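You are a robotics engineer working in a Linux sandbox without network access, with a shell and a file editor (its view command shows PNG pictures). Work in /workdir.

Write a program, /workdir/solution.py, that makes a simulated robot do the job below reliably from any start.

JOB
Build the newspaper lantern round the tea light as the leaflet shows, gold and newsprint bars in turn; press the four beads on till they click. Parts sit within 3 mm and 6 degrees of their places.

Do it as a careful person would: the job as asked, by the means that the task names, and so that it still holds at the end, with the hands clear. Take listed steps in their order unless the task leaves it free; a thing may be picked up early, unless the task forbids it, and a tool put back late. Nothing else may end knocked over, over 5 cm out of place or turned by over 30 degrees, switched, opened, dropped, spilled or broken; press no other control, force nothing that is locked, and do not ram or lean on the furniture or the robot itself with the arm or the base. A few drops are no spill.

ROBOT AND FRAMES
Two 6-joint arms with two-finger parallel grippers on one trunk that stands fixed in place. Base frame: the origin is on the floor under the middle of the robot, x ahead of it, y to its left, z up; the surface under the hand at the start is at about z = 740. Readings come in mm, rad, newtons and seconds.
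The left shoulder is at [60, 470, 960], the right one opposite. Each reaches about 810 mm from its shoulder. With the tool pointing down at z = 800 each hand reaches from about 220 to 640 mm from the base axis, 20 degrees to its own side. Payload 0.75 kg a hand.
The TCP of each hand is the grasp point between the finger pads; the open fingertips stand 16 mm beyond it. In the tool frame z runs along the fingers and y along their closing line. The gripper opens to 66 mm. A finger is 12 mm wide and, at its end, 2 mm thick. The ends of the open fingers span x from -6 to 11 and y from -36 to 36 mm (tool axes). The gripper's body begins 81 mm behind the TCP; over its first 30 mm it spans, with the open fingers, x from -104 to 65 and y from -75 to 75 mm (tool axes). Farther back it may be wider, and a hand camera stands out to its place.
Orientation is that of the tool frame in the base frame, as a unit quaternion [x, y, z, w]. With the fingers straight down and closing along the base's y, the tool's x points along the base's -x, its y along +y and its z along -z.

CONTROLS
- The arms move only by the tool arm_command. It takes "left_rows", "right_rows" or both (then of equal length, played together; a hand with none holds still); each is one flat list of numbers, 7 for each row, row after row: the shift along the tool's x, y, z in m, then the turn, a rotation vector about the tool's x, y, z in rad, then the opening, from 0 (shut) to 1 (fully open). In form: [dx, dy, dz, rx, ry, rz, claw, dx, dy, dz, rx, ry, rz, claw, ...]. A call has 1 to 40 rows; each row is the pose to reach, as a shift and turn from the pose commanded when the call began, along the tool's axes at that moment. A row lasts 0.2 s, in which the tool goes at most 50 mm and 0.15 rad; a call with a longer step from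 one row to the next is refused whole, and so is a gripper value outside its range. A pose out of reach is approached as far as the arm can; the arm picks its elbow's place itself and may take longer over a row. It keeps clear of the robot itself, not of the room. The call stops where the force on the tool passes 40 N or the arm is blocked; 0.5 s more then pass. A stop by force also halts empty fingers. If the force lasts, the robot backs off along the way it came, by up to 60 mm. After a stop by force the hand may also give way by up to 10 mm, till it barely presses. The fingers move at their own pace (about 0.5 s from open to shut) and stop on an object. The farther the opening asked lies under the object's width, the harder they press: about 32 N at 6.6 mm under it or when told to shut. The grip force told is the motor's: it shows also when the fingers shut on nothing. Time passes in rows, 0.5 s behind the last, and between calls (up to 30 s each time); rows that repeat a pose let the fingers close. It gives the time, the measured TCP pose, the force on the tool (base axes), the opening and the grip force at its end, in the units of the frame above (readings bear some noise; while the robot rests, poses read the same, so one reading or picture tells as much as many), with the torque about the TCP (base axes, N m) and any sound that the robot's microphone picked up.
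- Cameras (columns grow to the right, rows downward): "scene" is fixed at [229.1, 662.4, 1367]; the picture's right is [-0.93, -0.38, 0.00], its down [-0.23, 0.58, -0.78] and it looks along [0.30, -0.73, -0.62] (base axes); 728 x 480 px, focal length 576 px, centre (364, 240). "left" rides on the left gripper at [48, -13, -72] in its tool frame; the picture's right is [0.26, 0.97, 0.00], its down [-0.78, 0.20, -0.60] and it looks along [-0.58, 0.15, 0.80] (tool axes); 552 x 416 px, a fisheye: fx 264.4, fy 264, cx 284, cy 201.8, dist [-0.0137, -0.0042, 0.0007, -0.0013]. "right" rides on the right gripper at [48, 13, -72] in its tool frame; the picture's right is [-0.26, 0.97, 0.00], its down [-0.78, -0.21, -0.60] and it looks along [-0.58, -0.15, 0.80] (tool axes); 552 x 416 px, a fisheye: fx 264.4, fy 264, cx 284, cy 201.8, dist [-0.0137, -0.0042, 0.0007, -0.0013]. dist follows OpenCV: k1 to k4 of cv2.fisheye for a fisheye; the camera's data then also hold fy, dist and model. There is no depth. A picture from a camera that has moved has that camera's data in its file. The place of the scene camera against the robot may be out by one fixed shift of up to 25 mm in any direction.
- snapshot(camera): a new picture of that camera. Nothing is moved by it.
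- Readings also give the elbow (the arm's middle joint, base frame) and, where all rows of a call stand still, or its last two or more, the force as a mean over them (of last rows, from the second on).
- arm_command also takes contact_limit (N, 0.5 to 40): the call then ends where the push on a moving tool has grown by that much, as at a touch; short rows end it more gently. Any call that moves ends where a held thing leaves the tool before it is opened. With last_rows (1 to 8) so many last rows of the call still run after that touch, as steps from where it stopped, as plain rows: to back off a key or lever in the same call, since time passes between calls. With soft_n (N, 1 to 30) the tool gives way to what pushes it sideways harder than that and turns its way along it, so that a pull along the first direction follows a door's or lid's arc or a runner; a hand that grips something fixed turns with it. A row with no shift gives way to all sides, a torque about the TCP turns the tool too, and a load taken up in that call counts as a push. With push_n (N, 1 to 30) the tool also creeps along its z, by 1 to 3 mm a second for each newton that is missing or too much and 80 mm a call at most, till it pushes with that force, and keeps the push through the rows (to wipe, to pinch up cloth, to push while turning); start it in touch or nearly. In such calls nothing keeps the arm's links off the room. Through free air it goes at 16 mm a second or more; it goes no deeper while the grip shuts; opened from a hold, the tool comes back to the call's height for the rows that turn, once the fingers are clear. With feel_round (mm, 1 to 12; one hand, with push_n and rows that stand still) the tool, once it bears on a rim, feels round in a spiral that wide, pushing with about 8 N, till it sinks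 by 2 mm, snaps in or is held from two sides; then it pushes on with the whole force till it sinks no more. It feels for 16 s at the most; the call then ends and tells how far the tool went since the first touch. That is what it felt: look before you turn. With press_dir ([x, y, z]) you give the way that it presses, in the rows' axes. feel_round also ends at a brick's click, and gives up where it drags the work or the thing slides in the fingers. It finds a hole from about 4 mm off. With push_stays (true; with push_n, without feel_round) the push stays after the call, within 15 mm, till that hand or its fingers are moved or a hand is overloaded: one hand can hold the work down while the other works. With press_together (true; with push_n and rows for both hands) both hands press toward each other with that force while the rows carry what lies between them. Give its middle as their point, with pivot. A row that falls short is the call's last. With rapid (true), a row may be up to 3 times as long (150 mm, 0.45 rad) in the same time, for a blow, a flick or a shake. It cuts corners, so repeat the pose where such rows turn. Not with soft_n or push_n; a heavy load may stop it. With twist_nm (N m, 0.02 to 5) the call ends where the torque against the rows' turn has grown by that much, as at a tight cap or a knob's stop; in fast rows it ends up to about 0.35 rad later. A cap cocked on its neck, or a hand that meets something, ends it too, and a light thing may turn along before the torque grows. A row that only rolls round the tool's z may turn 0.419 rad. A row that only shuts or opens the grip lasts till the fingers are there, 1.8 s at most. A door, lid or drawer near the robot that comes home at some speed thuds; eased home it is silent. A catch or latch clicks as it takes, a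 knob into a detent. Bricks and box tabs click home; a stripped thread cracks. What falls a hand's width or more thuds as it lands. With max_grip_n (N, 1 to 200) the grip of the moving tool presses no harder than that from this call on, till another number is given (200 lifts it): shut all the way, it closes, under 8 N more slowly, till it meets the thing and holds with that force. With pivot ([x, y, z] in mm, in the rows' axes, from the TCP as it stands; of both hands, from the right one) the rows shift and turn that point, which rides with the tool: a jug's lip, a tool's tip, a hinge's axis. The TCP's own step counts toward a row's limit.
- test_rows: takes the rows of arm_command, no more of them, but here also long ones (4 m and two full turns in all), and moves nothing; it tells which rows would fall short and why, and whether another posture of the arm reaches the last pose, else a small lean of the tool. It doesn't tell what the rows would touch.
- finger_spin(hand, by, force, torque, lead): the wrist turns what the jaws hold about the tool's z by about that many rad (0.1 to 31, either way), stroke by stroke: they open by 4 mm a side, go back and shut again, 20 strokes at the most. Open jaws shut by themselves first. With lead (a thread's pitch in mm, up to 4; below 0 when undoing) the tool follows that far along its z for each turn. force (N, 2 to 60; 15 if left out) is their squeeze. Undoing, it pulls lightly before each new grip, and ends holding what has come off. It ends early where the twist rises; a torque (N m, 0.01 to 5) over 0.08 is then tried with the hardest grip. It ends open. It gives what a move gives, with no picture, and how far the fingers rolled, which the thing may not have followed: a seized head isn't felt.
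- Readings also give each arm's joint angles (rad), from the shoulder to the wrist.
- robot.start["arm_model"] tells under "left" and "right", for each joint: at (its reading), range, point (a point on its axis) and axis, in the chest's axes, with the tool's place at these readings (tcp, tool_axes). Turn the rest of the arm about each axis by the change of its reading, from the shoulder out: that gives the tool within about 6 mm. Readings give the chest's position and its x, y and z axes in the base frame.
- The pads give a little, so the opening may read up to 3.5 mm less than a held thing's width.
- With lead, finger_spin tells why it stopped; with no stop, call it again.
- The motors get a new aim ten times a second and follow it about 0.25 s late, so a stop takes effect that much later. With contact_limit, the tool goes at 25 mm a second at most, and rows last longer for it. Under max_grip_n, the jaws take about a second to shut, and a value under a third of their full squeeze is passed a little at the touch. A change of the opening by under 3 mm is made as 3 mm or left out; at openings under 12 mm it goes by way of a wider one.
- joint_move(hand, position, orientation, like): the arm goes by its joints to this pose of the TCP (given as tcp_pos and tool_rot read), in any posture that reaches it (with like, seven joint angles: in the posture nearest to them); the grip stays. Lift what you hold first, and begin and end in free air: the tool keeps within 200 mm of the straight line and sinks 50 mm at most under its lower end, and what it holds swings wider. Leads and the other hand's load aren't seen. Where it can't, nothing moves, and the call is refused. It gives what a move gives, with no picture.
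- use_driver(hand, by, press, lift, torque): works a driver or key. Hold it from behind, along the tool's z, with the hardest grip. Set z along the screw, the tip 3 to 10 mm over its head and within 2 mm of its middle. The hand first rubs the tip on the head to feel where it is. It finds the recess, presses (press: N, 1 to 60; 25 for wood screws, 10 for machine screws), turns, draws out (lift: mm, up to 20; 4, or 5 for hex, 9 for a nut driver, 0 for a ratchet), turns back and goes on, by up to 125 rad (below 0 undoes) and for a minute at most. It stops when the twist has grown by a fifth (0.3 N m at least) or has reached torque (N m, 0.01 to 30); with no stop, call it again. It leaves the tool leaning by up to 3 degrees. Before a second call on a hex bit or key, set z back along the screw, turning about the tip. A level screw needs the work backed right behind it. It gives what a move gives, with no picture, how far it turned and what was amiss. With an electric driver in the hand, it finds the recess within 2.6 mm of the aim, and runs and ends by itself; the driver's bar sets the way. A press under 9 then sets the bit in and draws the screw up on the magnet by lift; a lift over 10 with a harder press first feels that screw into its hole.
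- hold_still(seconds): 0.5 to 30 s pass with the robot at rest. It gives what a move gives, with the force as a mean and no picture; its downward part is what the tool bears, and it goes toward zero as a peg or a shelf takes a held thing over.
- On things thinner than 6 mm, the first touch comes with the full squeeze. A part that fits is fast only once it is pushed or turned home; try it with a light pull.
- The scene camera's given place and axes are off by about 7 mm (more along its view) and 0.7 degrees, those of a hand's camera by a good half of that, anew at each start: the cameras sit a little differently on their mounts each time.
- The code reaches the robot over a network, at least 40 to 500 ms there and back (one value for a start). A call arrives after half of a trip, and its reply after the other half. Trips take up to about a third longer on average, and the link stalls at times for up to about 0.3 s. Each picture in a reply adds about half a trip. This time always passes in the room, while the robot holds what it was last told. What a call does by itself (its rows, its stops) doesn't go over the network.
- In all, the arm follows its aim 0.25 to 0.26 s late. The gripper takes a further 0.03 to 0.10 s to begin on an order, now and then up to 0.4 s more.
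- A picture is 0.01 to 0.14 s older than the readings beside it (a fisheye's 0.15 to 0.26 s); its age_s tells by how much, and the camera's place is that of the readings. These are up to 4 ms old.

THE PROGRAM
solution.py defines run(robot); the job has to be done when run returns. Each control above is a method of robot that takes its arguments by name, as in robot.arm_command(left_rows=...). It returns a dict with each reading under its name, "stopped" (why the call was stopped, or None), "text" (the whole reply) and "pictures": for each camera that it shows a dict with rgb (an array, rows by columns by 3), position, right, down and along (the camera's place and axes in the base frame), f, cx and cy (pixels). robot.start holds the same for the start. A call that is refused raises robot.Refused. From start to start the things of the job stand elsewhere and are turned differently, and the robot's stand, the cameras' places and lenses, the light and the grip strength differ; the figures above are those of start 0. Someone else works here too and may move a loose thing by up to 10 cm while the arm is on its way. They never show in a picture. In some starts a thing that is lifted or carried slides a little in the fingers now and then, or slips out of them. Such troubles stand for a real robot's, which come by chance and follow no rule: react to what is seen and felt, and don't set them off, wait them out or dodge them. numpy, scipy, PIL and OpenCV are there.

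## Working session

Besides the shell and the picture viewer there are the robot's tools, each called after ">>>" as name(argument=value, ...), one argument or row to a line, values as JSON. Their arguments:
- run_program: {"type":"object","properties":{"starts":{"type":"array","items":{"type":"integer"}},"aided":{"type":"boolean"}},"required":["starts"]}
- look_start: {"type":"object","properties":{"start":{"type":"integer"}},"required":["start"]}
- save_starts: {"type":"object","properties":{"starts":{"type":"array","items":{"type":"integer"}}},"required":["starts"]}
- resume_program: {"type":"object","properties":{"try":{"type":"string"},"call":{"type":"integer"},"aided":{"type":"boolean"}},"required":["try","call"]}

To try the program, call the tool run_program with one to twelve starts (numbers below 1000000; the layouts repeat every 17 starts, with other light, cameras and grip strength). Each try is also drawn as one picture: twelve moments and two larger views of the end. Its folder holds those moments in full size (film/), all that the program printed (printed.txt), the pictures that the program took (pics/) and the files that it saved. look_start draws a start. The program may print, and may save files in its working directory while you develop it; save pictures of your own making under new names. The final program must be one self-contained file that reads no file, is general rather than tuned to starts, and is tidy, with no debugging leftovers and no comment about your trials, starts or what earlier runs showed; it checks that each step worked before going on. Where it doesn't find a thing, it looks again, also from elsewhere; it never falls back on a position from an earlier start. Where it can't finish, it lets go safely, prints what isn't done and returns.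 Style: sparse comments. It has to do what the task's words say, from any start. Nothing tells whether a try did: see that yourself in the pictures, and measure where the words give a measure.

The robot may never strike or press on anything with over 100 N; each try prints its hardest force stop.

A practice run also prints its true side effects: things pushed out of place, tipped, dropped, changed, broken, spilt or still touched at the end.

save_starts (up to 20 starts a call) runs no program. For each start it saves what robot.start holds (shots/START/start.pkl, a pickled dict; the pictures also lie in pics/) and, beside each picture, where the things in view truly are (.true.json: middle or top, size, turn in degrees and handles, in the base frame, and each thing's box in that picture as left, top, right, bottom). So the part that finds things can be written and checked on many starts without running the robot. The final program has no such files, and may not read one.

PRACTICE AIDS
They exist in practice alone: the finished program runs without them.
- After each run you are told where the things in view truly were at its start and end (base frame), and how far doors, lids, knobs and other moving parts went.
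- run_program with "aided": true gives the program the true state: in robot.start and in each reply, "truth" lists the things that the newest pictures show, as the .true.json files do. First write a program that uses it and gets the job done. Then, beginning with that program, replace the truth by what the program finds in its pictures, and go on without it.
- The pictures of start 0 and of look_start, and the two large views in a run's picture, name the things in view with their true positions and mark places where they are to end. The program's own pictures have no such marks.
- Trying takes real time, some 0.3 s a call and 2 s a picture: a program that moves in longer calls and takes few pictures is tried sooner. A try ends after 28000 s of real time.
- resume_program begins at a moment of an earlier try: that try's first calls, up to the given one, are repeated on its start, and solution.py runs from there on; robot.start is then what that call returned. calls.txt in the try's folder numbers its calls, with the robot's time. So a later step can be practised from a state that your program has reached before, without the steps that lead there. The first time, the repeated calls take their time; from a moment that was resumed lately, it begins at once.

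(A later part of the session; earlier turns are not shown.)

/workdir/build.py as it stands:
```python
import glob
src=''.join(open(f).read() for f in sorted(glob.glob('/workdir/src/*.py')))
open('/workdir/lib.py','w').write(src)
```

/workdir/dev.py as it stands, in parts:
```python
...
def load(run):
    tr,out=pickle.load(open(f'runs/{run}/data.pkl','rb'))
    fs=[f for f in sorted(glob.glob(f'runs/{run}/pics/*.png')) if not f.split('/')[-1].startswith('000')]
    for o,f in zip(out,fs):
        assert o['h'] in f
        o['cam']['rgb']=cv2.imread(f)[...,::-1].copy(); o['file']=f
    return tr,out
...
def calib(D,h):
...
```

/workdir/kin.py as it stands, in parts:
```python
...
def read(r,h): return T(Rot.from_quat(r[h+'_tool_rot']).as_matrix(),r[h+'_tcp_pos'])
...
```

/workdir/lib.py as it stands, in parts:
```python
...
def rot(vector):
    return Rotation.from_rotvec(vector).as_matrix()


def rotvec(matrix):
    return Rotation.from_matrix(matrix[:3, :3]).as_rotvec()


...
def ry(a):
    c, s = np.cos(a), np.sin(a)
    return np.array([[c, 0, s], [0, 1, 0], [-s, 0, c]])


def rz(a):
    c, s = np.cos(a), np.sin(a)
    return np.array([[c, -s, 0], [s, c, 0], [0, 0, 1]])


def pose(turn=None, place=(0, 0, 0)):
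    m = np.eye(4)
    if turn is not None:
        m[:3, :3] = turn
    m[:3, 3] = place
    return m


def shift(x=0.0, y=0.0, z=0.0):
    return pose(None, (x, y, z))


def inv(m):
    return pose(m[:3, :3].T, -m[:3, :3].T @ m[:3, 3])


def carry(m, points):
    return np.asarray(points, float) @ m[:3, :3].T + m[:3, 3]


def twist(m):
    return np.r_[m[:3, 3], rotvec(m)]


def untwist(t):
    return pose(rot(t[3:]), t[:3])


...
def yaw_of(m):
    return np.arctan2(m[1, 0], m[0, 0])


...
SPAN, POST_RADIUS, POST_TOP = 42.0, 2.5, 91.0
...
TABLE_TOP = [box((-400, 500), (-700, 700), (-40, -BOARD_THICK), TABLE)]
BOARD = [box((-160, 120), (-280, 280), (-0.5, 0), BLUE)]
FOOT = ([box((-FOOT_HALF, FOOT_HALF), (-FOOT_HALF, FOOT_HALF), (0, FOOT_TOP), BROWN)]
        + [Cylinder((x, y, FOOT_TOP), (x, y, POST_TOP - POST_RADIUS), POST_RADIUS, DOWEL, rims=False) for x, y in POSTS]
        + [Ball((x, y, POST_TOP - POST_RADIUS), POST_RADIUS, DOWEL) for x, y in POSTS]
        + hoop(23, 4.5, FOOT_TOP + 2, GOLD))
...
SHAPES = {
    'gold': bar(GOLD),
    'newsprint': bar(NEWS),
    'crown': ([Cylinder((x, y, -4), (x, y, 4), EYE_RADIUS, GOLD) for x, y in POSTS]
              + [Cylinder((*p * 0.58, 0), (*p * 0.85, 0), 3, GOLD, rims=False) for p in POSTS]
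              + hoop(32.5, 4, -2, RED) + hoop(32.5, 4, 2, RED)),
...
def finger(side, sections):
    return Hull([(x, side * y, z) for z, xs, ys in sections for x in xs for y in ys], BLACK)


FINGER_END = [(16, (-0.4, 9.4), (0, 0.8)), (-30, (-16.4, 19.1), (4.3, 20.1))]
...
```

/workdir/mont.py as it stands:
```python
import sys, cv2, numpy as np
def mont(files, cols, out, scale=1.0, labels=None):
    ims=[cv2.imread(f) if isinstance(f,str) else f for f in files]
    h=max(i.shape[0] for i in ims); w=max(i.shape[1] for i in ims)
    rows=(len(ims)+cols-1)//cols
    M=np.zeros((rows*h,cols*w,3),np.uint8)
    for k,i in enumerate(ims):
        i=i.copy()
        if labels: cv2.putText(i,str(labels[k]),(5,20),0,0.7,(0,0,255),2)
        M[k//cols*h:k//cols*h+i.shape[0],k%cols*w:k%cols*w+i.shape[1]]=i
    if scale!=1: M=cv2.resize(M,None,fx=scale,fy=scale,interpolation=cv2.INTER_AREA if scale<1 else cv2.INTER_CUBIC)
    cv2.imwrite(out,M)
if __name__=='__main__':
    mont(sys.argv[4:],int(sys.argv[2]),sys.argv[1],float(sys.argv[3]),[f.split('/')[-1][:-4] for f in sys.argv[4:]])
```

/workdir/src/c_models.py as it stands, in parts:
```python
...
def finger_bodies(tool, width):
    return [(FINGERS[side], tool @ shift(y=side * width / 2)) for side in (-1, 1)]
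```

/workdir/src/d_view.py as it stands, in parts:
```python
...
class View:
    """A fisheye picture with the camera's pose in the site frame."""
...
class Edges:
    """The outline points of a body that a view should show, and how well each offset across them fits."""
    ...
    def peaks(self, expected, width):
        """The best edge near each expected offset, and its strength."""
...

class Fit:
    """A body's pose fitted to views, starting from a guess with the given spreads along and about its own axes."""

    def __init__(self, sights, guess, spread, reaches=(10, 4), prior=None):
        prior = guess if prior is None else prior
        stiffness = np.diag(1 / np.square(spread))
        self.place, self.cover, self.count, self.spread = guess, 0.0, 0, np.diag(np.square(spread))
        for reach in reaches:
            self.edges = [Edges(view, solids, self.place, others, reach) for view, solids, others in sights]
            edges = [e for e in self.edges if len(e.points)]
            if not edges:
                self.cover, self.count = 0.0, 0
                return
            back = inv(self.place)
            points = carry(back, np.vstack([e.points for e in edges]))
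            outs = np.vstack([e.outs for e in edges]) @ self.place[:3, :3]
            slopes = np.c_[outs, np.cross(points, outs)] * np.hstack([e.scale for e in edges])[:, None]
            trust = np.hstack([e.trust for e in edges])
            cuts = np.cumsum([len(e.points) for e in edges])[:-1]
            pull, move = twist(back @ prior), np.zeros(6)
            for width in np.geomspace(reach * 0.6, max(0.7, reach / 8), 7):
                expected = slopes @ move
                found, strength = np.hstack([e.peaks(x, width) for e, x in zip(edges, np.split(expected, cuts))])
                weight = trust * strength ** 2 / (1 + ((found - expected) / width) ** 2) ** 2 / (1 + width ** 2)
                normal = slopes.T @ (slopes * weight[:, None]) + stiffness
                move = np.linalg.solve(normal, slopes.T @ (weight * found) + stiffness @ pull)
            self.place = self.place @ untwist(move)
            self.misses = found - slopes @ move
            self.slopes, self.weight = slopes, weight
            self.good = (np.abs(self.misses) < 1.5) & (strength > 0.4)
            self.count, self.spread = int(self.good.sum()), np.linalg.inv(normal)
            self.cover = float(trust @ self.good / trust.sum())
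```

```bash
cd /workdir; python - <<'E'
import re
s=open('src/d_view.py').read()
i=s.index('class Fit:')
s=s[:i]+'''class Fit:
    """A body's pose fitted to views. Its spread holds for shifts and turns of a frame (hinge) fixed in the body."""

    def __init__(self, sights, guess, spread, reaches=(10, 4), prior=None, hinge=np.eye(4)):
        prior = guess if prior is None else prior
        self.spread = np.diag(np.square(spread)) if np.ndim(spread) == 1 else spread
        stiffness = np.linalg.inv(self.spread)
        self.place, self.cover, self.count = guess, 0.0, 0
        for reach in reaches:
            self.edges = [Edges(view, solids, self.place, others, reach) for view, solids, others in sights]
            edges = [e for e in self.edges if len(e.points)]
            if not edges:
                self.cover, self.count = 0.0, 0
                return
            back = inv(self.place @ hinge)
            points = carry(back, np.vstack([e.points for e in edges]))
            outs = np.vstack([e.outs for e in edges]) @ back[:3, :3].T
            slopes = np.c_[outs, np.cross(points, outs)] * np.hstack([e.scale for e in edges])[:, None]
            trust = np.hstack([e.trust for e in edges])
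            cuts = np.cumsum([len(e.points) for e in edges])[:-1]
            pull, move = twist(back @ prior @ hinge), np.zeros(6)
            for width in np.geomspace(reach * 0.6, max(0.7, reach / 8), 7):
                expected = slopes @ move
                found, strength = np.hstack([e.peaks(x, width) for e, x in zip(edges, np.split(expected, cuts))])
                weight = trust * strength ** 2 / (1 + ((found - expected) / width) ** 2) ** 2 / (1 + width ** 2)
                normal = slopes.T @ (slopes * weight[:, None]) + stiffness
                move = np.linalg.solve(normal, slopes.T @ (weight * found) + stiffness @ pull)
            self.place = self.place @ hinge @ untwist(move) @ inv(hinge)
            self.misses = found - slopes @ move
            self.good = (np.abs(self.misses) < 1.5) & (strength > 0.4)
            self.count, self.spread = int(self.good.sum()), np.linalg.inv(normal)
            self.cover = float(trust @ self.good / trust.sum())
'''
open('src/d_view.py','w').write(s)
E
cat > src/e_arm.py <<'E'


# ---------------------------------------------------------------- arms

UPPER_ARM, ELBOW_BEND, FOREARM, HAND = np.hypot(300, 60), np.arctan2(60, 300), 300.0, 200.0
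LOWEST = np.array([-2.9, -1.7, 0.5, -2.9, 0.2, -2.9])
HIGHEST = np.array([2.9, 1.15, 2.9, 2.9, 2.1, 2.9])
DOWN = ry(np.pi)
GAPE = 66.0


def forward(side, q):
    """The tool's pose in the base frame. side is 1 for the left arm and -1 for the right."""
    turret = rz(-side * q[0])
    forearm = turret @ ry(q[1] + q[2])
    tool = forearm @ rz(-side * q[3]) @ ry(q[4]) @ rz(-side * q[5])
    wrist = (60, side * 470, 960) + UPPER_ARM * turret @ ry(q[1] + ELBOW_BEND)[:, 2] + FOREARM * forearm[:, 2]
    return pose(tool, wrist + HAND * tool[:, 2])


def backward(side, tools):
    """Joint angles for one pose or many, elbow up; a pose out of reach gives a straight elbow."""
    x, y, z = np.moveaxis(tools[..., :3, 3] - HAND * tools[..., :3, 2] - (60, side * 470, 960), -1, 0)
    heading, out = np.arctan2(y, x), np.hypot(x, y)
    bend = np.arccos(np.clip((out ** 2 + z ** 2 - UPPER_ARM ** 2 - FOREARM ** 2) / (2 * UPPER_ARM * FOREARM), -1, 1))
    lean = np.arctan2(out, z) - np.arctan2(FOREARM * np.sin(bend), UPPER_ARM + FOREARM * np.cos(bend))
    ch, sh, c, s = (a[..., None] for a in (np.cos(heading), np.sin(heading), np.cos(lean + bend), np.sin(lean + bend)))
    ahead = ch * tools[..., 0, :3] + sh * tools[..., 1, :3]
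    across = ch * tools[..., 1, :3] - sh * tools[..., 0, :3]
    under, along = c * ahead - s * tools[..., 2, :3], s * ahead + c * tools[..., 2, :3]
    return np.stack([-side * heading, lean - ELBOW_BEND, bend + ELBOW_BEND,
                     -side * np.arctan2(across[..., 2], under[..., 2]), np.arccos(np.clip(along[..., 2], -1, 1)),
                     -side * np.arctan2(along[..., 1], -along[..., 0])], -1)


def slopes_of(function, values):
    """How a pose changes, in its own frame, with each of the values it depends on."""
    back = inv(function(values))
    return np.array([twist(back @ function(values + step)) for step in np.eye(len(values)) * 1e-5]).T / 1e-5


def between(a, b, share):
    return pose(a[:3, :3] @ rot(share * rotvec(inv(a) @ b)), a[:3, 3] + share * (b[:3, 3] - a[:3, 3]))


class Gauge:
    """Kalman filter for an arm's errors: its stand, joint zeros, tool, and a rest that fades as the arm moves."""

    REST = np.square([1.0, 1.0, 1.0, 0.005, 0.005, 0.005])

    def __init__(self, side, site):
        self.side, self.site, self.anchor = side, site, np.zeros(6)
        self.errors = np.zeros(24)
        self.spread = np.diag(np.r_[np.square([12, 12, 8, 0.01, 0.01, 0.03, 0.02, 0.02, 0.03, 0.05, 0.05, 0.05,
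                                               1.5, 1.5, 1.5, 0.008, 0.008, 0.008]), self.REST])

    def fade(self, q):
        return np.exp(-np.linalg.norm((q - self.anchor) * [2, 2, 2, 1, 1, 0.7]))

    def tool(self, q, errors=None):
        """The true tool pose in the site frame at these joint readings."""
        e = self.errors if errors is None else errors
        return (untwist(e[:6]) @ inv(self.site) @ forward(self.side, q + e[6:12])
                @ untwist(e[12:18] + self.fade(q) * e[18:]))

    def joints(self, tools, rest=0.0):
        e = self.errors
        return backward(self.side, self.site @ inv(untwist(e[:6])) @ tools @ inv(untwist(e[12:18] + rest * e[18:]))) - e[6:12]

    def exact_joints(self, tool):
        return self.joints(tool, self.fade(self.joints(tool)))

    def doubt(self, q):
        """Moves the filter to these readings and gives the spread of the tool's pose there."""
        keep = np.r_[np.ones(18), np.full(6, self.fade(q))]
        self.errors, self.anchor = self.errors * keep, q
        self.spread = self.spread * np.outer(keep, keep) + np.diag(np.r_[np.zeros(18), self.REST * (1.03 - keep[-1] ** 2)])
        slopes = slopes_of(lambda e: self.tool(q, e), self.errors)
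        return slopes @ self.spread @ slopes.T

    def learn(self, q, tool, spread):
        """Takes in the pose and spread that a picture gave, starting from doubt(q)."""
        slopes = slopes_of(lambda e: self.tool(q, e), self.errors)
        before = slopes @ self.spread @ slopes.T
        gain = self.spread @ slopes.T @ np.linalg.inv(before)
        for _ in range(3):
            self.errors = self.errors + gain @ twist(inv(self.tool(q)) @ tool)
        self.spread = self.spread - gain @ (before - spread) @ gain.T


class Hand:
    """An arm with its gripper and camera. Poses are true ones, in the site frame."""

    def __init__(self, robot, name):
        self.robot, self.name, self.side = robot, name, 1 if name == 'left' else -1
        self.reply, self.opening, self.stopped = robot.start, GAPE, None
        self.gauge = Gauge(self.side, pose())
        self.mount = inv(self.reading) @ camera_of(robot.start['pictures'][name])
        # How far the command must lead each joint against friction: falling and rising.
        self.leads = np.array([[-4, -40, -9, -6, -9, -8], [4, -7, 9, 6, 4, 8]]) / 1000
        self.aim, self.lead, self.synced = self.q, np.zeros(6), False

    @property
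    def reading(self):
        return pose(Rotation.from_quat(self.reply[self.name + '_tool_rot']).as_matrix(), self.reply[self.name + '_tcp_pos'])

    @property
    def q(self):
        return backward(self.side, self.reading)

    @property
    def tool(self):
        return self.gauge.tool(self.q)

    @property
    def width(self):
        return self.reply[self.name + '_width']

    def sync(self, q):
        """Goes to joint readings by an absolute move, after which the commanded pose is known."""
        goal = forward(self.side, q)
        self.reply = self.robot.joint_move(hand=self.name, position=goal[:3, 3].tolist(),
                                           orientation=Rotation.from_matrix(goal[:3, :3]).as_quat().tolist(),
                                           like=np.insert(q, 2, 0).tolist())
        self.aim, self.stopped = q, self.reply['stopped']
        self.synced, self.lead = not self.stopped, self.aim - self.q

    def send(self, aims, **options):
        """Plays commanded joint angles as rows; False if the robot stopped on the way."""
        goals, last = [], forward(self.side, self.aim)
        for aim in aims:
            goal = forward(self.side, aim)
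            step = twist(inv(last) @ goal)
            count = int(max(np.linalg.norm(step[:3]) / 48, np.linalg.norm(step[3:]) / 0.145)) + 1
            goals += [between(last, goal, (i + 1) / count) for i in range(count)]
            last = goal
        for first in range(0, len(goals), 40):
            back, batch = inv(forward(self.side, self.aim)), goals[first:first + 40]
            rows = [np.r_[twist(back @ goal) / [1000, 1000, 1000, 1, 1, 1], self.opening / GAPE] for goal in batch]
            self.reply = self.robot.arm_command(**{self.name + '_rows': np.ravel(rows).tolist()}, **options)
            self.aim, self.stopped = backward(self.side, batch[-1]), self.reply['stopped']
            if self.stopped:
                self.aim, self.synced = self.q + self.leads.mean(0), False
                break
        self.lead = self.aim - self.q
        return not self.stopped

    def follow(self, path, learn=True, **options):
        """Takes the joint readings along a path, leading each joint by its friction."""
        aims, last, lead = [], self.q, self.lead
        for q in path:
            moving = np.abs(q - last) > 0.0015
            lead = np.where(moving, np.where(q > last, self.leads[1], self.leads[0]), lead)
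            last = np.where(moving, q, last)
            aims.append(last + lead)
        before = self.q
        done = self.send(aims, **options)
        if done and learn:
            for way, sign in enumerate((-1, 1)):
                led = (lead == self.leads[way]) & (sign * (path[-1] - before) > 0.0015)
                self.leads[way] += led * np.clip(0.7 * (last - self.q), -0.005, 0.005)
        return done

    def line(self, goal, step=40.0, **options):
        start = self.tool
        move = twist(inv(start) @ goal)
        count = int(max(np.linalg.norm(move[:3]), 300 * np.linalg.norm(move[3:])) / step) + 1
        return self.follow([self.gauge.exact_joints(between(start, goal, (i + 1) / count)) for i in range(count)], **options)

    def settle(self, goal, point, within=0.4, tries=5):
        """Brings a point of the tool to where the goal has it. The wrist sticks, so the arm does the last bit."""
        for attempt in range(tries + 1):
            q, tool = self.q, self.tool
            step = self.gauge.exact_joints(goal) - q
            step[3:] *= np.abs(step[3:]) > (0.006 if attempt < 2 else 0.02)
            miss = np.linalg.norm(carry(goal, point) - carry(tool, point))
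            if attempt == tries or (miss < within and not step[3:].any()):
                return miss
            slopes = slopes_of(lambda j: self.gauge.tool(j) @ shift(*point), q)[:3]
            wanted = carry(inv(tool) @ goal, point) - point - slopes[:, 3:] @ step[3:]
            step[:3] = np.linalg.solve(slopes[:, :3].T @ slopes[:, :3] + 400 * np.eye(3), slopes[:, :3].T @ wanted)
            step[:3] *= np.abs(step[:3]) * np.linalg.norm(slopes[:, :3], axis=0) > within / 2
            self.nudge(step)

    def nudge(self, step):
        before = self.q
        way = (step > 0).astype(int)
        leads = self.leads[way, np.arange(6)]
        self.send([np.where(step != 0, before + step + leads, self.aim)] * 2)
        short = np.clip(before + step - self.q, -0.005, 0.005)
        stuck = np.abs(self.q - before) < 0.3 * np.abs(step)
        self.leads[way, np.arange(6)] += (step != 0) * np.where(stuck, short + 0.001 * np.sign(step), 0.8 * short)

    def grip(self, opening, **options):
        self.opening = float(np.clip(opening, 0, GAPE))
        return self.send([self.aim], **options)


def camera_of(picture):
    axes = Rotation.from_matrix(np.c_[picture['right'], picture['down'], picture['along']]).as_matrix()
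    return pose(axes, picture['position'])
E
python build.py; cat > t10.py <<'E'
from dev import *
import time
rng=np.random.default_rng(0)
for side in (1,-1):
    q=np.array([.5,.3,1.2,.4,1.1,-2.]); print(backward(side,forward(side,q))-q, backward(side,np.array([forward(side,q)]*2)).shape)
for run in ['007_start0','007_start14','007_start11']:
    tr,D=load(run); F=np.array([t['centre'] for t in tr if t['name']=='lantern foot'][0]); S=shift(F[0]+8,F[1]-6,752)
    for h in ('left','right'):
        side=1 if h=='left' else -1
        m,nom,_=calib(D,h); g=Gauge(side,S); out=[]
        for o in D:
            if o['h']!=h: continue
            q=backward(side,o['M']); C=g.doubt(q); tool=g.tool(q); v=View(o['cam'],tool@m)
            t=time.time()
            f=Fit([(v,BOARD+FOOT,finger_bodies(tool,o['w'])+[(TABLE_TOP,pose())])],pose(),C,reaches=(40,20,8,4,4) if not out else (20,8,4,4),hinge=tool)
            new=inv(f.place)@tool; d=twist(inv(tool)@new)
            g.learn(q,new,f.spread); out.append(d)
            print(run,h,o['tag'],d[:3],np.degrees(d[3:]),'sig',np.sqrt(np.diag(C))[:3],'post',np.sqrt(np.diag(f.spread))[:3],round(f.cover,2),f.count,round(time.time()-t,2)) if run=='007_start0' else 0
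        out=np.array(out[6:]); print(run,h,'rms',np.sqrt((out**2).mean(0))*[1,1,1,57,57,57],g.errors[:18]*np.r_[1,1,1,57,57,57,[57]*6,1,1,1,57,57,57])
E
python t10.py
```

```text
[-0. -0.  0.  0. -0. -0.] (2, 6)
[-0. -0.  0.  0. -0. -0.] (2, 6)
007_start0 left open [-10.61  -3.18  -0.64] [-2.78 -1.09  1.95] sig [18.82 18.32 15.36] post [1.14 1.8  1.08] 0.94 141 0.06
007_start0 left open [0.25 0.1  0.26] [0.06 0.01 0.02] sig [1.25 1.73 1.15] post [0.88 1.26 0.77] 0.94 123 0.05
007_start0 left open [-0.1  -0.2  -0.15] [-0.04  0.   -0.02] sig [0.91 1.28 0.81] post [0.77 1.09 0.65] 0.96 116 0.04
007_start0 left open [-0.3  -0.49 -0.2 ] [-0.15  0.12 -0.02] sig [0.79 1.11 0.68] post [0.57 0.78 0.53] 0.94 175 0.04
007_start0 left pose [-0.    1.29 -1.96] [-0.01 -0.26 -0.44] sig [4.92 3.92 2.81] post [0.21 0.22 0.19] 0.91 393 0.06
007_start0 left pose [-0.34  0.01  0.17] [0.06 0.01 0.14] sig [1.57 1.74 1.52] post [0.61 0.87 0.44] 0.89 148 0.05
007_start0 left pose [-0.27  0.13  0.85] [0.08 0.09 0.15] sig [2.   1.65 1.74] post [0.81 0.8  0.48] 0.93 166 0.05
007_start0 left pose [-0.21 -0.08 -0.03] [ 0.04  0.   -0.12] sig [1.08 1.17 0.85] post [0.79 0.67 0.44] 0.9 184 0.05
007_start0 left pose [-0.59  0.3  -0.26] [ 0.06 -0.1  -0.05] sig [1.96 1.44 1.13] post [0.58 0.51 0.3 ] 0.86 238 0.06
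007_start0 left back1 [-0.11  0.08  0.04] [0.03 0.05 0.03] sig [0.63 0.57 0.39] post [0.45 0.39 0.24] 0.84 231 0.06
007_start0 left back-1 [ 0.03 -0.06  0.07] [-0.01  0.02  0.01] sig [0.52 0.46 0.35] post [0.4  0.35 0.23] 0.86 231 0.06
007_start0 left up [ 0.1  -0.04  0.1 ] [ 0.04  0.03 -0.  ] sig [0.59 0.55 0.48] post [0.42 0.37 0.27] 0.86 223 0.06
007_start0 left pose [-0.76 -0.42 -0.37] [ 0.01  0.09 -0.  ] sig [1.49 1.48 1.21] post [0.32 0.21 0.27] 0.91 335 0.07
007_start0 left pose [-0.27  0.24 -0.05] [-0.11 -0.02 -0.06] sig [1.42 1.3  1.2 ] post [0.89 0.71 0.37] 0.83 168 0.05
007_start0 left pose [-0.19 -0.2  -0.29] [-0.05  0.13  0.04] sig [1.36 1.23 1.14] post [0.5  0.43 0.48] 0.89 263 0.07
007_start0 left pose [0.26 0.08 0.16] [ 0.02  0.07 -0.04] sig [1.05 0.94 0.92] post [0.61 0.37 0.4 ] 0.87 204 0.05
007_start0 left pose [-0.11 -0.16 -0.18] [-0.01  0.02  0.02] sig [0.97 0.87 0.86] post [0.61 0.42 0.41] 0.92 212 0.06
007_start0 left back1 [ 0.01 -0.06 -0.1 ] [ 0.    0.   -0.02] sig [0.65 0.48 0.47] post [0.51 0.36 0.33] 0.9 209 0.06
007_start0 left back-1 [-0.03  0.28  0.04] [-0.09  0.01 -0.05] sig [0.57 0.44 0.42] post [0.49 0.34 0.32] 0.92 208 0.05
007_start0 left up [ 0.04 -0.12  0.08] [ 0.01  0.02 -0.01] sig [0.61 0.52 0.5 ] post [0.5  0.35 0.31] 0.89 217 0.05
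007_start0 left pose [-0.43  0.4   0.07] [-0.03  0.03  0.07] sig [1.22 1.25 1.08] post [0.81 0.54 0.46] 0.7 117 0.04
007_start0 left pose [-0.35  0.56  1.3 ] [-0.02 -0.28  0.03] sig [1.18 1.17 1.15] post [0.71 0.57 0.36] 0.89 123 0.04
007_start0 left pose [ 0.39 -0.22 -0.03] [ 0.02  0.03 -0.1 ] sig [1.3  1.19 1.16] post [0.66 0.43 0.48] 0.94 216 0.05
007_start0 left pose [-0.2   0.14  0.15] [0.07 0.06 0.02] sig [1.14 1.18 1.07] post [0.4  0.41 0.37] 0.85 213 0.06
007_start0 left rms [0.31 0.24 0.4  0.05 0.09 0.06] [  7.51 -10.14  -1.4    0.16   0.2   -0.35   0.46  -0.07  -0.12  -2.68   1.17  -0.4   -0.86   0.26   0.4   -0.1   -0.16   0.01]
007_start0 right open [-10.42 -11.76  -1.89] [ 1.02  2.99 -1.24] sig [18.68 18.27 15.17] post [0.93 1.42 0.92] 0.95 204 0.08
007_start0 right open [ 0.05 -0.02  0.03] [-0.05  0.05  0.01] sig [0.96 1.41 1.06] post [0.69 1.03 0.71] 0.94 190 0.05
007_start0 right open [-0.06  0.05 -0.06] [ 0.09  0.02 -0.04] sig [0.71 1.05 0.74] post [0.53 0.71 0.54] 0.96 212 0.05
007_start0 right open [ 0.12 -0.21  0.08] [-0.04 -0.   -0.01] sig [0.57 0.74 0.57] post [0.42 0.53 0.44] 0.97 259 0.06
007_start0 right pose [-0.76 -0.87  0.01] [ 0.25 -0.03  0.06] sig [1.83 2.72 1.6 ] post [0.43 0.35 0.32] 0.93 253 0.07
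007_start0 right pose [-0.83  0.79  0.16] [ 0.07 -0.53  0.01] sig [2.96 3.13 1.45] post [0.7  0.81 0.47] 0.89 181 0.05
007_start0 right pose [-0.98  0.36  0.59] [-0.14 -0.29 -0.41] sig [2.34 2.15 1.87] post [0.86 0.7  0.63] 0.92 192 0.06
007_start0 right pose [-0.56 -0.33  0.  ] [ 0.05  0.08 -0.03] sig [1.42 1.37 1.31] post [0.46 0.36 0.44] 0.94 247 0.06
007_start0 right pose [-0.05  0.38 -0.48] [ 0.01 -0.04 -0.  ] sig [1.48 1.17 1.21] post [0.72 0.37 0.36] 0.9 244 0.05
007_start0 right back1 [ 0.08 -0.15  0.33] [ 0.09  0.02 -0.06] sig [0.76 0.46 0.45] post [0.57 0.3  0.29] 0.91 250 0.06
007_start0 right back-1 [ 0.02  0.02 -0.07] [ 0.05 -0.06 -0.01] sig [0.62 0.39 0.38] post [0.5  0.27 0.26] 0.92 251 0.06
007_start0 right up [ 0.03 -0.06  0.13] [ 0.03 -0.04  0.05] sig [0.65 0.49 0.49] post [0.5  0.29 0.27] 0.91 247 0.06
007_start0 right pose [-0.13  0.05  0.36] [ 0.07  0.11 -0.08] sig [1.5  1.39 1.07] post [0.33 0.4  0.22] 0.88 325 0.06
007_start0 right pose [ 0.11 -0.24  0.03] [0.03 0.05 0.01] sig [1.26 1.27 1.13] post [0.5  0.74 0.28] 0.95 207 0.05
007_start0 right pose [-0.2  -0.02  0.18] [ 0.01 -0.04  0.04] sig [1.35 1.3  1.14] post [0.32 0.39 0.29] 0.9 232 0.05
007_start0 right pose [ 0.05  0.26 -0.27] [0.08 0.02 0.05] sig [1.15 1.08 1.01] post [0.5  0.54 0.27] 0.91 255 0.05
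007_start0 right pose [-0.34 -0.06 -0.19] [-0.01 -0.04  0.07] sig [1.25 1.17 1.16] post [0.75 0.55 0.59] 0.95 171 0.05
007_start0 right back1 [ 0.01  0.13 -0.11] [-0.04  0.05 -0.07] sig [0.78 0.59 0.62] post [0.69 0.45 0.54] 0.92 168 0.05
007_start0 right back-1 [-0.13 -0.16 -0.  ] [0.   0.02 0.07] sig [0.72 0.5  0.58] post [0.65 0.4  0.5 ] 0.93 166 0.05
007_start0 right up [-0.09  0.1   0.07] [-0.02 -0.01  0.05] sig [0.75 0.57 0.65] post [0.62 0.4  0.52] 0.93 176 0.05
007_start0 right pose [-0.2  -0.04 -0.08] [ 0.07  0.   -0.01] sig [1.21 1.19 1.1 ] post [0.55 0.62 0.36] 0.86 178 0.05
007_start0 right pose [-0.26 -0.2   0.2 ] [-0.03  0.05  0.02] sig [1.25 1.14 1.08] post [0.5  0.46 0.27] 0.92 270 0.06
007_start0 right pose [-0.29  0.12  0.01] [-0.03  0.04 -0.05] sig [1.32 1.2  1.12] post [0.48 0.31 0.47] 0.92 271 0.06
007_start0 right pose [-0.21 -0.27  0.03] [-0.04  0.03 -0.03] sig [1.32 1.23 1.12] post [0.33 0.3  0.21] 0.92 346 0.07
007_start0 right rms [0.31 0.2  0.24 0.06 0.08 0.11] [13.02 -2.44  0.47  0.16  0.2   0.38 -0.84  0.1  -0.41  0.91  3.24 -1.91 -0.89  0.31  0.06  0.11  0.01 -0.05]
007_start14 left rms [0.36 0.17 0.16 0.08 0.09 0.07] [ 3.51  3.86  1.2   0.09 -0.09  0.88 -0.65  0.24 -0.55  4.42 -2.61  3.53 -1.14  0.22  0.18 -0.12 -0.27 -0.09]
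007_start14 right rms [0.28 0.19 0.28 0.07 0.07 0.04] [ 4.15 -8.38  3.95 -0.1  -0.18  0.05 -0.82 -0.01  0.3   2.29 -1.4  -0.74 -0.14  1.12 -0.87 -0.19 -0.06 -0.02]
007_start11 left rms [0.16 0.26 0.21 0.08 0.06 0.06] [ 4.92 -6.37 -1.15 -0.13  0.43  0.02  0.01 -0.3  -0.33  0.02  0.14  0.38 -1.13  0.17  0.52 -0.15  0.03 -0.01]
007_start11 right rms [0.25 0.27 0.17 0.09 0.05 0.05] [ 2.89  0.68 -1.11 -0.13  0.02  0.67 -0.09 -0.01 -0.24 -2.21  0.45  0.67 -0.95  0.08 -0.01  0.08 -0.01  0.01]
```

```bash
cd /workdir
cat > xp.py <<'E'
# helpers for aided experiments
import pickle,time
from lib import *
np.set_printoptions(precision=2,suppress=True,linewidth=200)
KIND={'gold bar':'gold','newsprint bar':'newsprint','bangle crown':'crown','battery tea light':'light','top bead':'bead'}
TIP=np.array([4.5,0,16.])
def fmt(M): return f"{M[:3,3]} rv{np.degrees(rotvec(M))}"
class X:
    def __init__(s,robot):
        s.robot=robot; tr=robot.start['truth']
        F=[t['centre'] for t in tr if t['name']=='lantern foot'][0]; s.S=shift(F[0],F[1],752)
        s.parts=[[k,p] for k,p,_ in s.truth(tr)]
        s.hands={n:Hand(robot,n) for n in ('left','right')}; s.log=[]; s.held=None; s.grasp=None
        for h in s.hands.values():
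            h.gauge=Gauge(h.side,s.S)
            h.sync(backward(h.side,pose(DOWN,[300,h.side*400,1000])))
    def truth(s,tr):
        return [(KIND[t['name']],pose(rz(np.radians(t['yaw'])),np.array(t['centre'])-s.S[:3,3]+[0,0,{'light':-18,'bead':-1}.get(KIND[t['name']],0)]),t['tilt']) for t in tr if t['name'] in KIND]
    def say(s,P):
        k,p,t=min(s.truth(s.tr),key=lambda a:np.linalg.norm(a[1][:3,3]-P[:3,3])); return f"TRUE {k} {p[:3,3]} yaw {np.degrees(yaw_of(p)):.0f} tilt {t}"
    def snap(s,h):
        r=s.robot.snapshot(camera=h.name); s.tr=r.get('truth',[]); return r['pictures'][h.name]
    def calibrate(s,h):
        h.line(pose(DOWN,[-130,h.side*150,230])); sights=[]; pics=[]
        for w in (66,30):
            h.grip(w); pic=s.snap(h); pics.append(pic)
            sights.append((View(pic,h.mount),[finger(k,[(z,xs,np.add(ys,h.width/2)) for z,xs,ys in FINGER_END]) for k in (-1,1)],[]))
        f=Fit(sights,pose(),[3]*3+[.005]*3,reaches=(25,10,4,4)); h.mount=inv(f.place)@h.mount
        print('calib',fmt(f.place),f.cover)
        s.look(h,pic,(40,20,8,4,4))
    def bodies(s,h,tool,skip=None):
        b=finger_bodies(tool,h.width)+[(SHAPES[p[0]],p[1]) for p in s.parts if p is not skip and p is not s.held]
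        if s.held is not None and s.held is not skip: b.append((SHAPES[s.held[0]],tool@s.grasp))
        return b+[(TABLE_TOP,pose())]
    def look(s,h,pic=None,reaches=(10,4,4),tag=''):
        pic=pic or s.snap(h); q=h.q; C=h.gauge.doubt(q); tool=h.tool; v=View(pic,tool@h.mount)
        f=Fit([(v,BOARD+FOOT,s.bodies(h,tool))],pose(),C,reaches,hinge=tool)
        h.gauge.learn(q,inv(f.place)@tool,f.spread); v.camera=h.tool@h.mount
        print('  look',tag,'innov',fmt(inv(tool)@h.tool),round(f.cover,2),f.count)
        s.log.append(dict(tag=tag,h=h.name,cam={k:x for k,x in pic.items() if k!='rgb'},camera=v.camera,tool=h.tool,w=h.width,q=q,grasp=s.grasp,truth=s.tr,parts=[(k,p.copy()) for k,p in s.parts]))
        return v
    def refit(s,h,v,part,spread=(3,3,.3,.005,.005,.1)):
        f=Fit([(v,SHAPES[part[0]],s.bodies(h,h.tool,part)+[(BOARD+FOOT,pose())])],part[1],spread,(10,4,4))
        part[1]=f.place; print('  part',fmt(f.place),round(f.cover,2),f.count,s.say(f.place))
    def inhand(s,h,v,spread=(2,.7,2,.04,.06,.015)):
        f=Fit([(v,SHAPES[s.held[0]],s.bodies(h,h.tool,s.held)+[(BOARD+FOOT,pose())])],h.tool@s.grasp,spread,(10,4,4))
        print('  inhand move',fmt(inv(h.tool@s.grasp)@f.place),round(f.cover,2),f.count,'sig',np.sqrt(np.diag(f.spread))*[1,1,1,57,57,57]); print('   at',fmt(f.place),s.say(f.place))
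        s.grasp=inv(h.tool)@f.place
    def travel(s,h,goal,lift=0.15):
        a,b=h.q,h.gauge.exact_joints(goal); assert np.all(b>LOWEST-.1) and np.all(b<HIGHEST+.1),b
        if not h.synced: h.sync(a)
        n=int(np.abs((b-a)*[4,4,3,2,2,1]).max()/0.3)+4
        h.follow([a+(b-a)*t-np.eye(6)[1]*lift*np.sin(np.pi*t) for t in np.arange(1,n+1)/n],learn=False)
        print('travel',b,h.stopped,'miss',fmt(inv(goal)@h.tool))
    def state(s,h,tag,goal=None):
        r=h.reply; n=h.name
        print(' ',tag,'miss',None if goal is None else (carry(h.tool,TIP)-carry(goal,TIP),np.degrees(rotvec(h.tool@inv(goal)))),'w',h.width,'F',r[n+'_wrist_force'],'g',r[n+'_grip_force'],'lead',(h.lead*1000).round(),h.stopped,[l for l in r['text'].split('\n') if 'ound' in l or 'click' in l],r['time_s'])
    def save(s): pickle.dump(s.log,open('log.pkl','wb'))
def grasp_of(spot,heading,tilt):
    # tool pose in the part frame
    return pose(rz(heading)@ry(tilt)@DOWN,spot)@shift(*-TIP)
E
cat > solution.py <<'E'
import sys; sys.path.insert(0,'/workdir')
from xp import *
def move(x,h,part,slot,depth,tilt,off=(0,0),deep=True,heading=0):
    print('=====',part[0],depth,tilt,off)
    G=grasp_of((0,0,depth),heading,tilt)
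    if part[1][0,0]<-0.2 or (abs(part[1][0,0])<0.2 and part[1][1,0]<0): part[1]=part[1]@pose(rz(np.pi))
    h.opening=20
    x.travel(h,shift(z=60)@part[1]@G); v=x.look(h,tag='hover'); x.refit(h,v,part)
    g=shift(z=16)@part[1]@G; h.line(g,12); x.state(h,'near',g); print(h.settle(g,TIP,0.7)); x.state(h,'near',g)
    g=part[1]@G; h.line(g,4); x.state(h,'down',g); v=x.look(h,tag='pre'); x.refit(h,v,part)
    h.grip(0); x.state(h,'shut',g)
    x.held=part; x.grasp=inv(h.tool)@part[1]
    v=x.look(h,tag='shut'); x.inhand(h,v)
    h.line(shift(z=110)@h.tool,25); v=x.look(h,tag='lifted'); x.inhand(h,v)
    top=slot.copy(); top[2,3]=POST_TOP+7; top[:2,3]+=off
    x.travel(h,shift(z=30)@top@inv(x.grasp),0.05); v=x.look(h,tag='over'); x.inhand(h,v)
    for i in range(2):
        g=shift(z=4)@top@inv(x.grasp)
        if i==0: h.line(g,5); x.state(h,'hover',g)
        t=h.reply['time_s']; print(h.settle(g,x.grasp[:3,3]),h.reply['time_s']-t); x.state(h,'hover',g)
        v=x.look(h,tag='tips'); x.inhand(h,v)
    g=shift(z=-8)@top@inv(x.grasp); h.line(g,2); x.state(h,'in',g); v=x.look(h,tag='in'); x.inhand(h,v)
    top[2,3]=slot[2,3]+1
    g=top@inv(x.grasp); h.line(g,6,learn=False); x.state(h,'bottom',g); v=x.look(h,tag='bottom'); x.inhand(h,v)
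    h.grip(14); x.held=None; part[1]=slot
    h.line(shift(z=100)@h.tool,15); v=x.look(h,tag='after'); x.refit(h,v,part,(2,2,5,.05,.1,.05))
    print(h.leads*1000)
def run(robot):
    x=X(robot); h=x.hands['right']; x.calibrate(h)
    def near(p): return min(x.parts,key=lambda a:np.linalg.norm(a[1][:2,3]-p))
    try:
        move(x,h,near((-95,-105)),pose(rz(np.pi/2),(-42,0,25)),-4,-0.2)
        move(x,h,near((-88,-18)),pose(rz(np.pi/2),(42,0,25)),-3,-0.7)
        move(x,h,near((-95,-155)),pose(rz(0),(0,-42,39)),0,-0.2,(0,1.5))
        move(x,h,near((-95,-255)),pose(rz(0),(0,42,39)),-4,-0.65,(2.5,0))
    finally: x.save()
E
```

```text
(no output)
```

>>> run_program(
  starts=[0],
  aided=true,
)

```text
start 0: the program crashed; ended at 26 s after 21 calls; force stops 0; side effects: ln bar6 is still touched; picture: runs/009_start0/film.png
truly, at the start (base frame, mm): battery tea light middle [367.0, 43.0, 770.0], turned -70.0 degrees; gold bar middle [474.0, 137.0, 759.0], turned 159.0 degrees; gold bar middle [420.0, -28.0, 759.0], turned 85.0 degrees; newsprint bar middle [573.0, 123.0, 759.0], turned 114.0 degrees; newsprint bar middle [413.0, -165.0, 759.0], turned 0.0 degrees; gold bar middle [413.0, 195.0, 759.0], turned 0.0 degrees; gold bar middle [413.0, -115.0, 759.0], turned 0.0 degrees; newsprint bar middle [416.0, 274.0, 757.0], turned 139.0 degrees; newsprint bar middle [413.0, -265.0, 759.0], turned 0.0 degrees; bangle crown middle [541.0, 243.0, 756.0], turned -94.0 degrees; top bead middle [564.0, -287.0, 760.0], turned 38.0 degrees; top bead middle [351.0, -33.0, 760.0], turned 141.0 degrees; top bead middle [621.0, -203.0, 760.0], turned -69.0 degrees; top bead middle [616.0, -151.0, 760.0], turned -47.0 degrees; lantern foot middle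 [508.0, -10.0, 797.0], turned -90.0 degrees; blue work board middle [488.0, -10.0, 751.0], turned -90.0 degrees
truly, at the end (base frame, mm): battery tea light middle [367.0, 43.0, 770.0], turned -70.0 degrees; gold bar middle [474.0, 137.0, 759.0], turned 159.0 degrees; gold bar middle [420.0, -28.0, 759.0], turned 85.0 degrees; newsprint bar middle [573.0, 123.0, 759.0], turned 114.0 degrees; newsprint bar middle [413.0, -165.0, 759.0], turned 0.0 degrees; gold bar middle [413.0, 195.0, 759.0], turned 0.0 degrees; gold bar middle [412.0, -117.0, 869.0], turned 0.0 degrees; newsprint bar middle [416.0, 274.0, 757.0], turned 139.0 degrees; newsprint bar middle [413.0, -265.0, 759.0], turned 0.0 degrees; bangle crown middle [541.0, 243.0, 756.0], turned -94.0 degrees; top bead middle [351.0, -33.0, 760.0], turned 141.0 degrees; top bead middle [621.0, -203.0, 760.0], turned -69.0 degrees; top bead middle [616.0, -151.0, 760.0], turned -47.0 degrees; lantern foot middle [508.0, -10.0, 797.0], turned -90.0 degrees; blue work board middle [488.0, -10.0, 751.0], turned -90.0 degrees; lantern leaflet middle [793.0, -7.0, 873.0], turned -94.0 degrees
-4 -0.2 (0, 0)
travel [ 0.87  0.57  1.54 -0.21  0.86  1.01] None miss [ 1.43 -0.96  1.24] rv[ 0.13  0.01 -0.22]
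  look hover innov [-2.71  0.1   1.04] rv[ 0.35 -0.01  0.38] 0.99 145
  part [ -94.91 -104.67    6.92] rv[-0.02  0.03  0.17] 0.68 59 TRUE gold [ -95. -105.    7.] yaw 0 tilt 0
  near miss (array([-1.22, -1.81, -1.25]), array([-0.23, -0.18,  0.07])) w 19.9 F [2.2, 1.5, 4.0] g 0.0 lead [ 2. -3. -2.  2. -3. -4.] None [] 13.9
2.0223903269416206
  near miss (array([1.26, 1.1 , 1.14]), array([ 0.07,  0.07, -0.34])) w 19.9 F [8.1, 8.3, -5.4] g 0.0 lead [ -3. -43.   6.   3.  -2.  -4.] None [] 20.0
  down miss (array([ 0.41, -2.47, -0.79]), array([-0.3 ,  0.25, -0.52])) w 19.9 F [2.5, 2.7, 4.2] g 0.1 lead [ -1.  -8.   7.  -1. -11.  -0.] None [] 21.8
  look pre innov [ 0.28 -0.12 -0.25] rv[-0.06 -0.02 -0.09] 0.99 57
  part [ -95.57 -104.66    6.89] rv[-0.02 -0.09  0.07] 0.58 73 TRUE gold [ -95. -105.    7.] yaw 0 tilt 0
  shut miss (array([-0.59, -2.92, -1.53]), array([-0.03,  0.22, -0.4 ])) w 4.8 F [3.2, 3.3, 7.1] g 32.0 lead [-0. -6.  0. -3. -2.  0.] None [] 23.6
  look shut innov [-0.08  0.25  0.11] rv[ 0.04  0.   -0.04] 0.92 67
  inhand move [ 0.21 -1.82  1.92] rv[-0.84 -2.84  0.49] 0.74 64 sig [0.21 0.33 1.17 1.45 1.23 0.38]
   at [ -95.26 -106.23    8.72] rv[-0.9  -2.93  0.59] TRUE gold [ -95. -107.    8.] yaw -1 tilt 0
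  look lifted innov [-0.34 -0.03 -0.53] rv[0.01 0.15 0.13] 0.99 215
  inhand move [-0.25 -0.16  0.34] rv[-0.42  0.23 -0.36] 0.8 64 sig [0.17 0.29 1.15 1.13 1.13 0.34]
   at [ -96.62 -106.38  118.03] rv[-1.05 -2.13  0.47] TRUE gold [ -97. -107.  116.] yaw 0 tilt 0
Traceback (most recent call last):
  File "solution.py", line 32, in run
    move(x,h,near((-95,-105)),pose(rz(np.pi/2),(-42,0,25)),-4,-0.2)
    ~~~~^^^^^^^^^^^^^^^^^^^^^^^^^^^^^^^^^^^^^^^^^^^^^^^^^^^^^^^^^^^
  File "solution.py", line 16, in move
    x.travel(h,shift(z=30)@top@inv(x.grasp),0.05); v=x.look(h,tag='over'); x.inhand(h,v)
    ~~~~~~~~^^^^^^^^^^^^^^^^^^^^^^^^^^^^^^^^^^^^^
  File "/workdir/xp.py", line 50, in travel
    a,b=h.q,h.gauge.exact_joints(goal); assert np.all(b>LOWEST-.1) and np.all(b<HIGHEST+.1),b
                                               ^^^^^^^^^^^^^^^^^^^^^^^^^^^^^^^^^^^^^^^^^^^^
AssertionError: [ 0.83  1.07  0.39  0.1   1.53 -0.7 ]
```

```bash
cd /workdir; python -c "import matplotlib; print(matplotlib.__version__)"; cat > t10.py <<'E'
from dev import *
rows=[]
for run in ['008_start4','008_start9']:
    for L,side in zip(pickle.load(open(f'runs/{run}/log.pkl','rb')),(-1,1)):
        q=np.array([backward(side,l['M']) for l in L]); qc=np.array([l['qc'] for l in L])
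        pre=(qc[8:]-q[7:-1])*1000; dq=(q[8:]-q[7:-1])*1000
        ims=[]
        for j in range(6):
            im=np.full((240,300,3),255,'u1'); sx=2.5 if j==1 else 5; ox=220 if j==1 else 150
            for g in range(-80,81,10): cv2.line(im,(int(ox+g*sx),0),(int(ox+g*sx),239),(200,200,200) if g else (0,0,0),1); cv2.line(im,(0,120-g*5),(299,120-g*5),(200,200,200) if g else (0,0,0),1)
            for a,b in zip(pre[:,j],dq[:,j]): cv2.circle(im,(int(ox+a*sx),int(120-b*5)),2,(200,0,0),-1)
            cv2.rectangle(im,(0,0),(299,239),(0,0,255)); ims.append(im)
        rows+=ims; print(q[7])
mont(rows,6,'v/fr.png',0.9)
E
python t10.py
```

```text
[ 0.55  0.67  1.24  0.6   1.   -1.29]
[ 0.67  0.24  2.1  -0.05  0.72  0.41]
[ 0.55  0.66  1.25  0.61  1.   -1.3 ]
[ 0.67  0.24  2.1  -0.05  0.71  0.4 ]Traceback (most recent call last):
  File "<string>", line 1, in <module>
    import matplotlib; print(matplotlib.__version__)
    ^^^^^^^^^^^^^^^^^
ModuleNotFoundError: No module named 'matplotlib'
```

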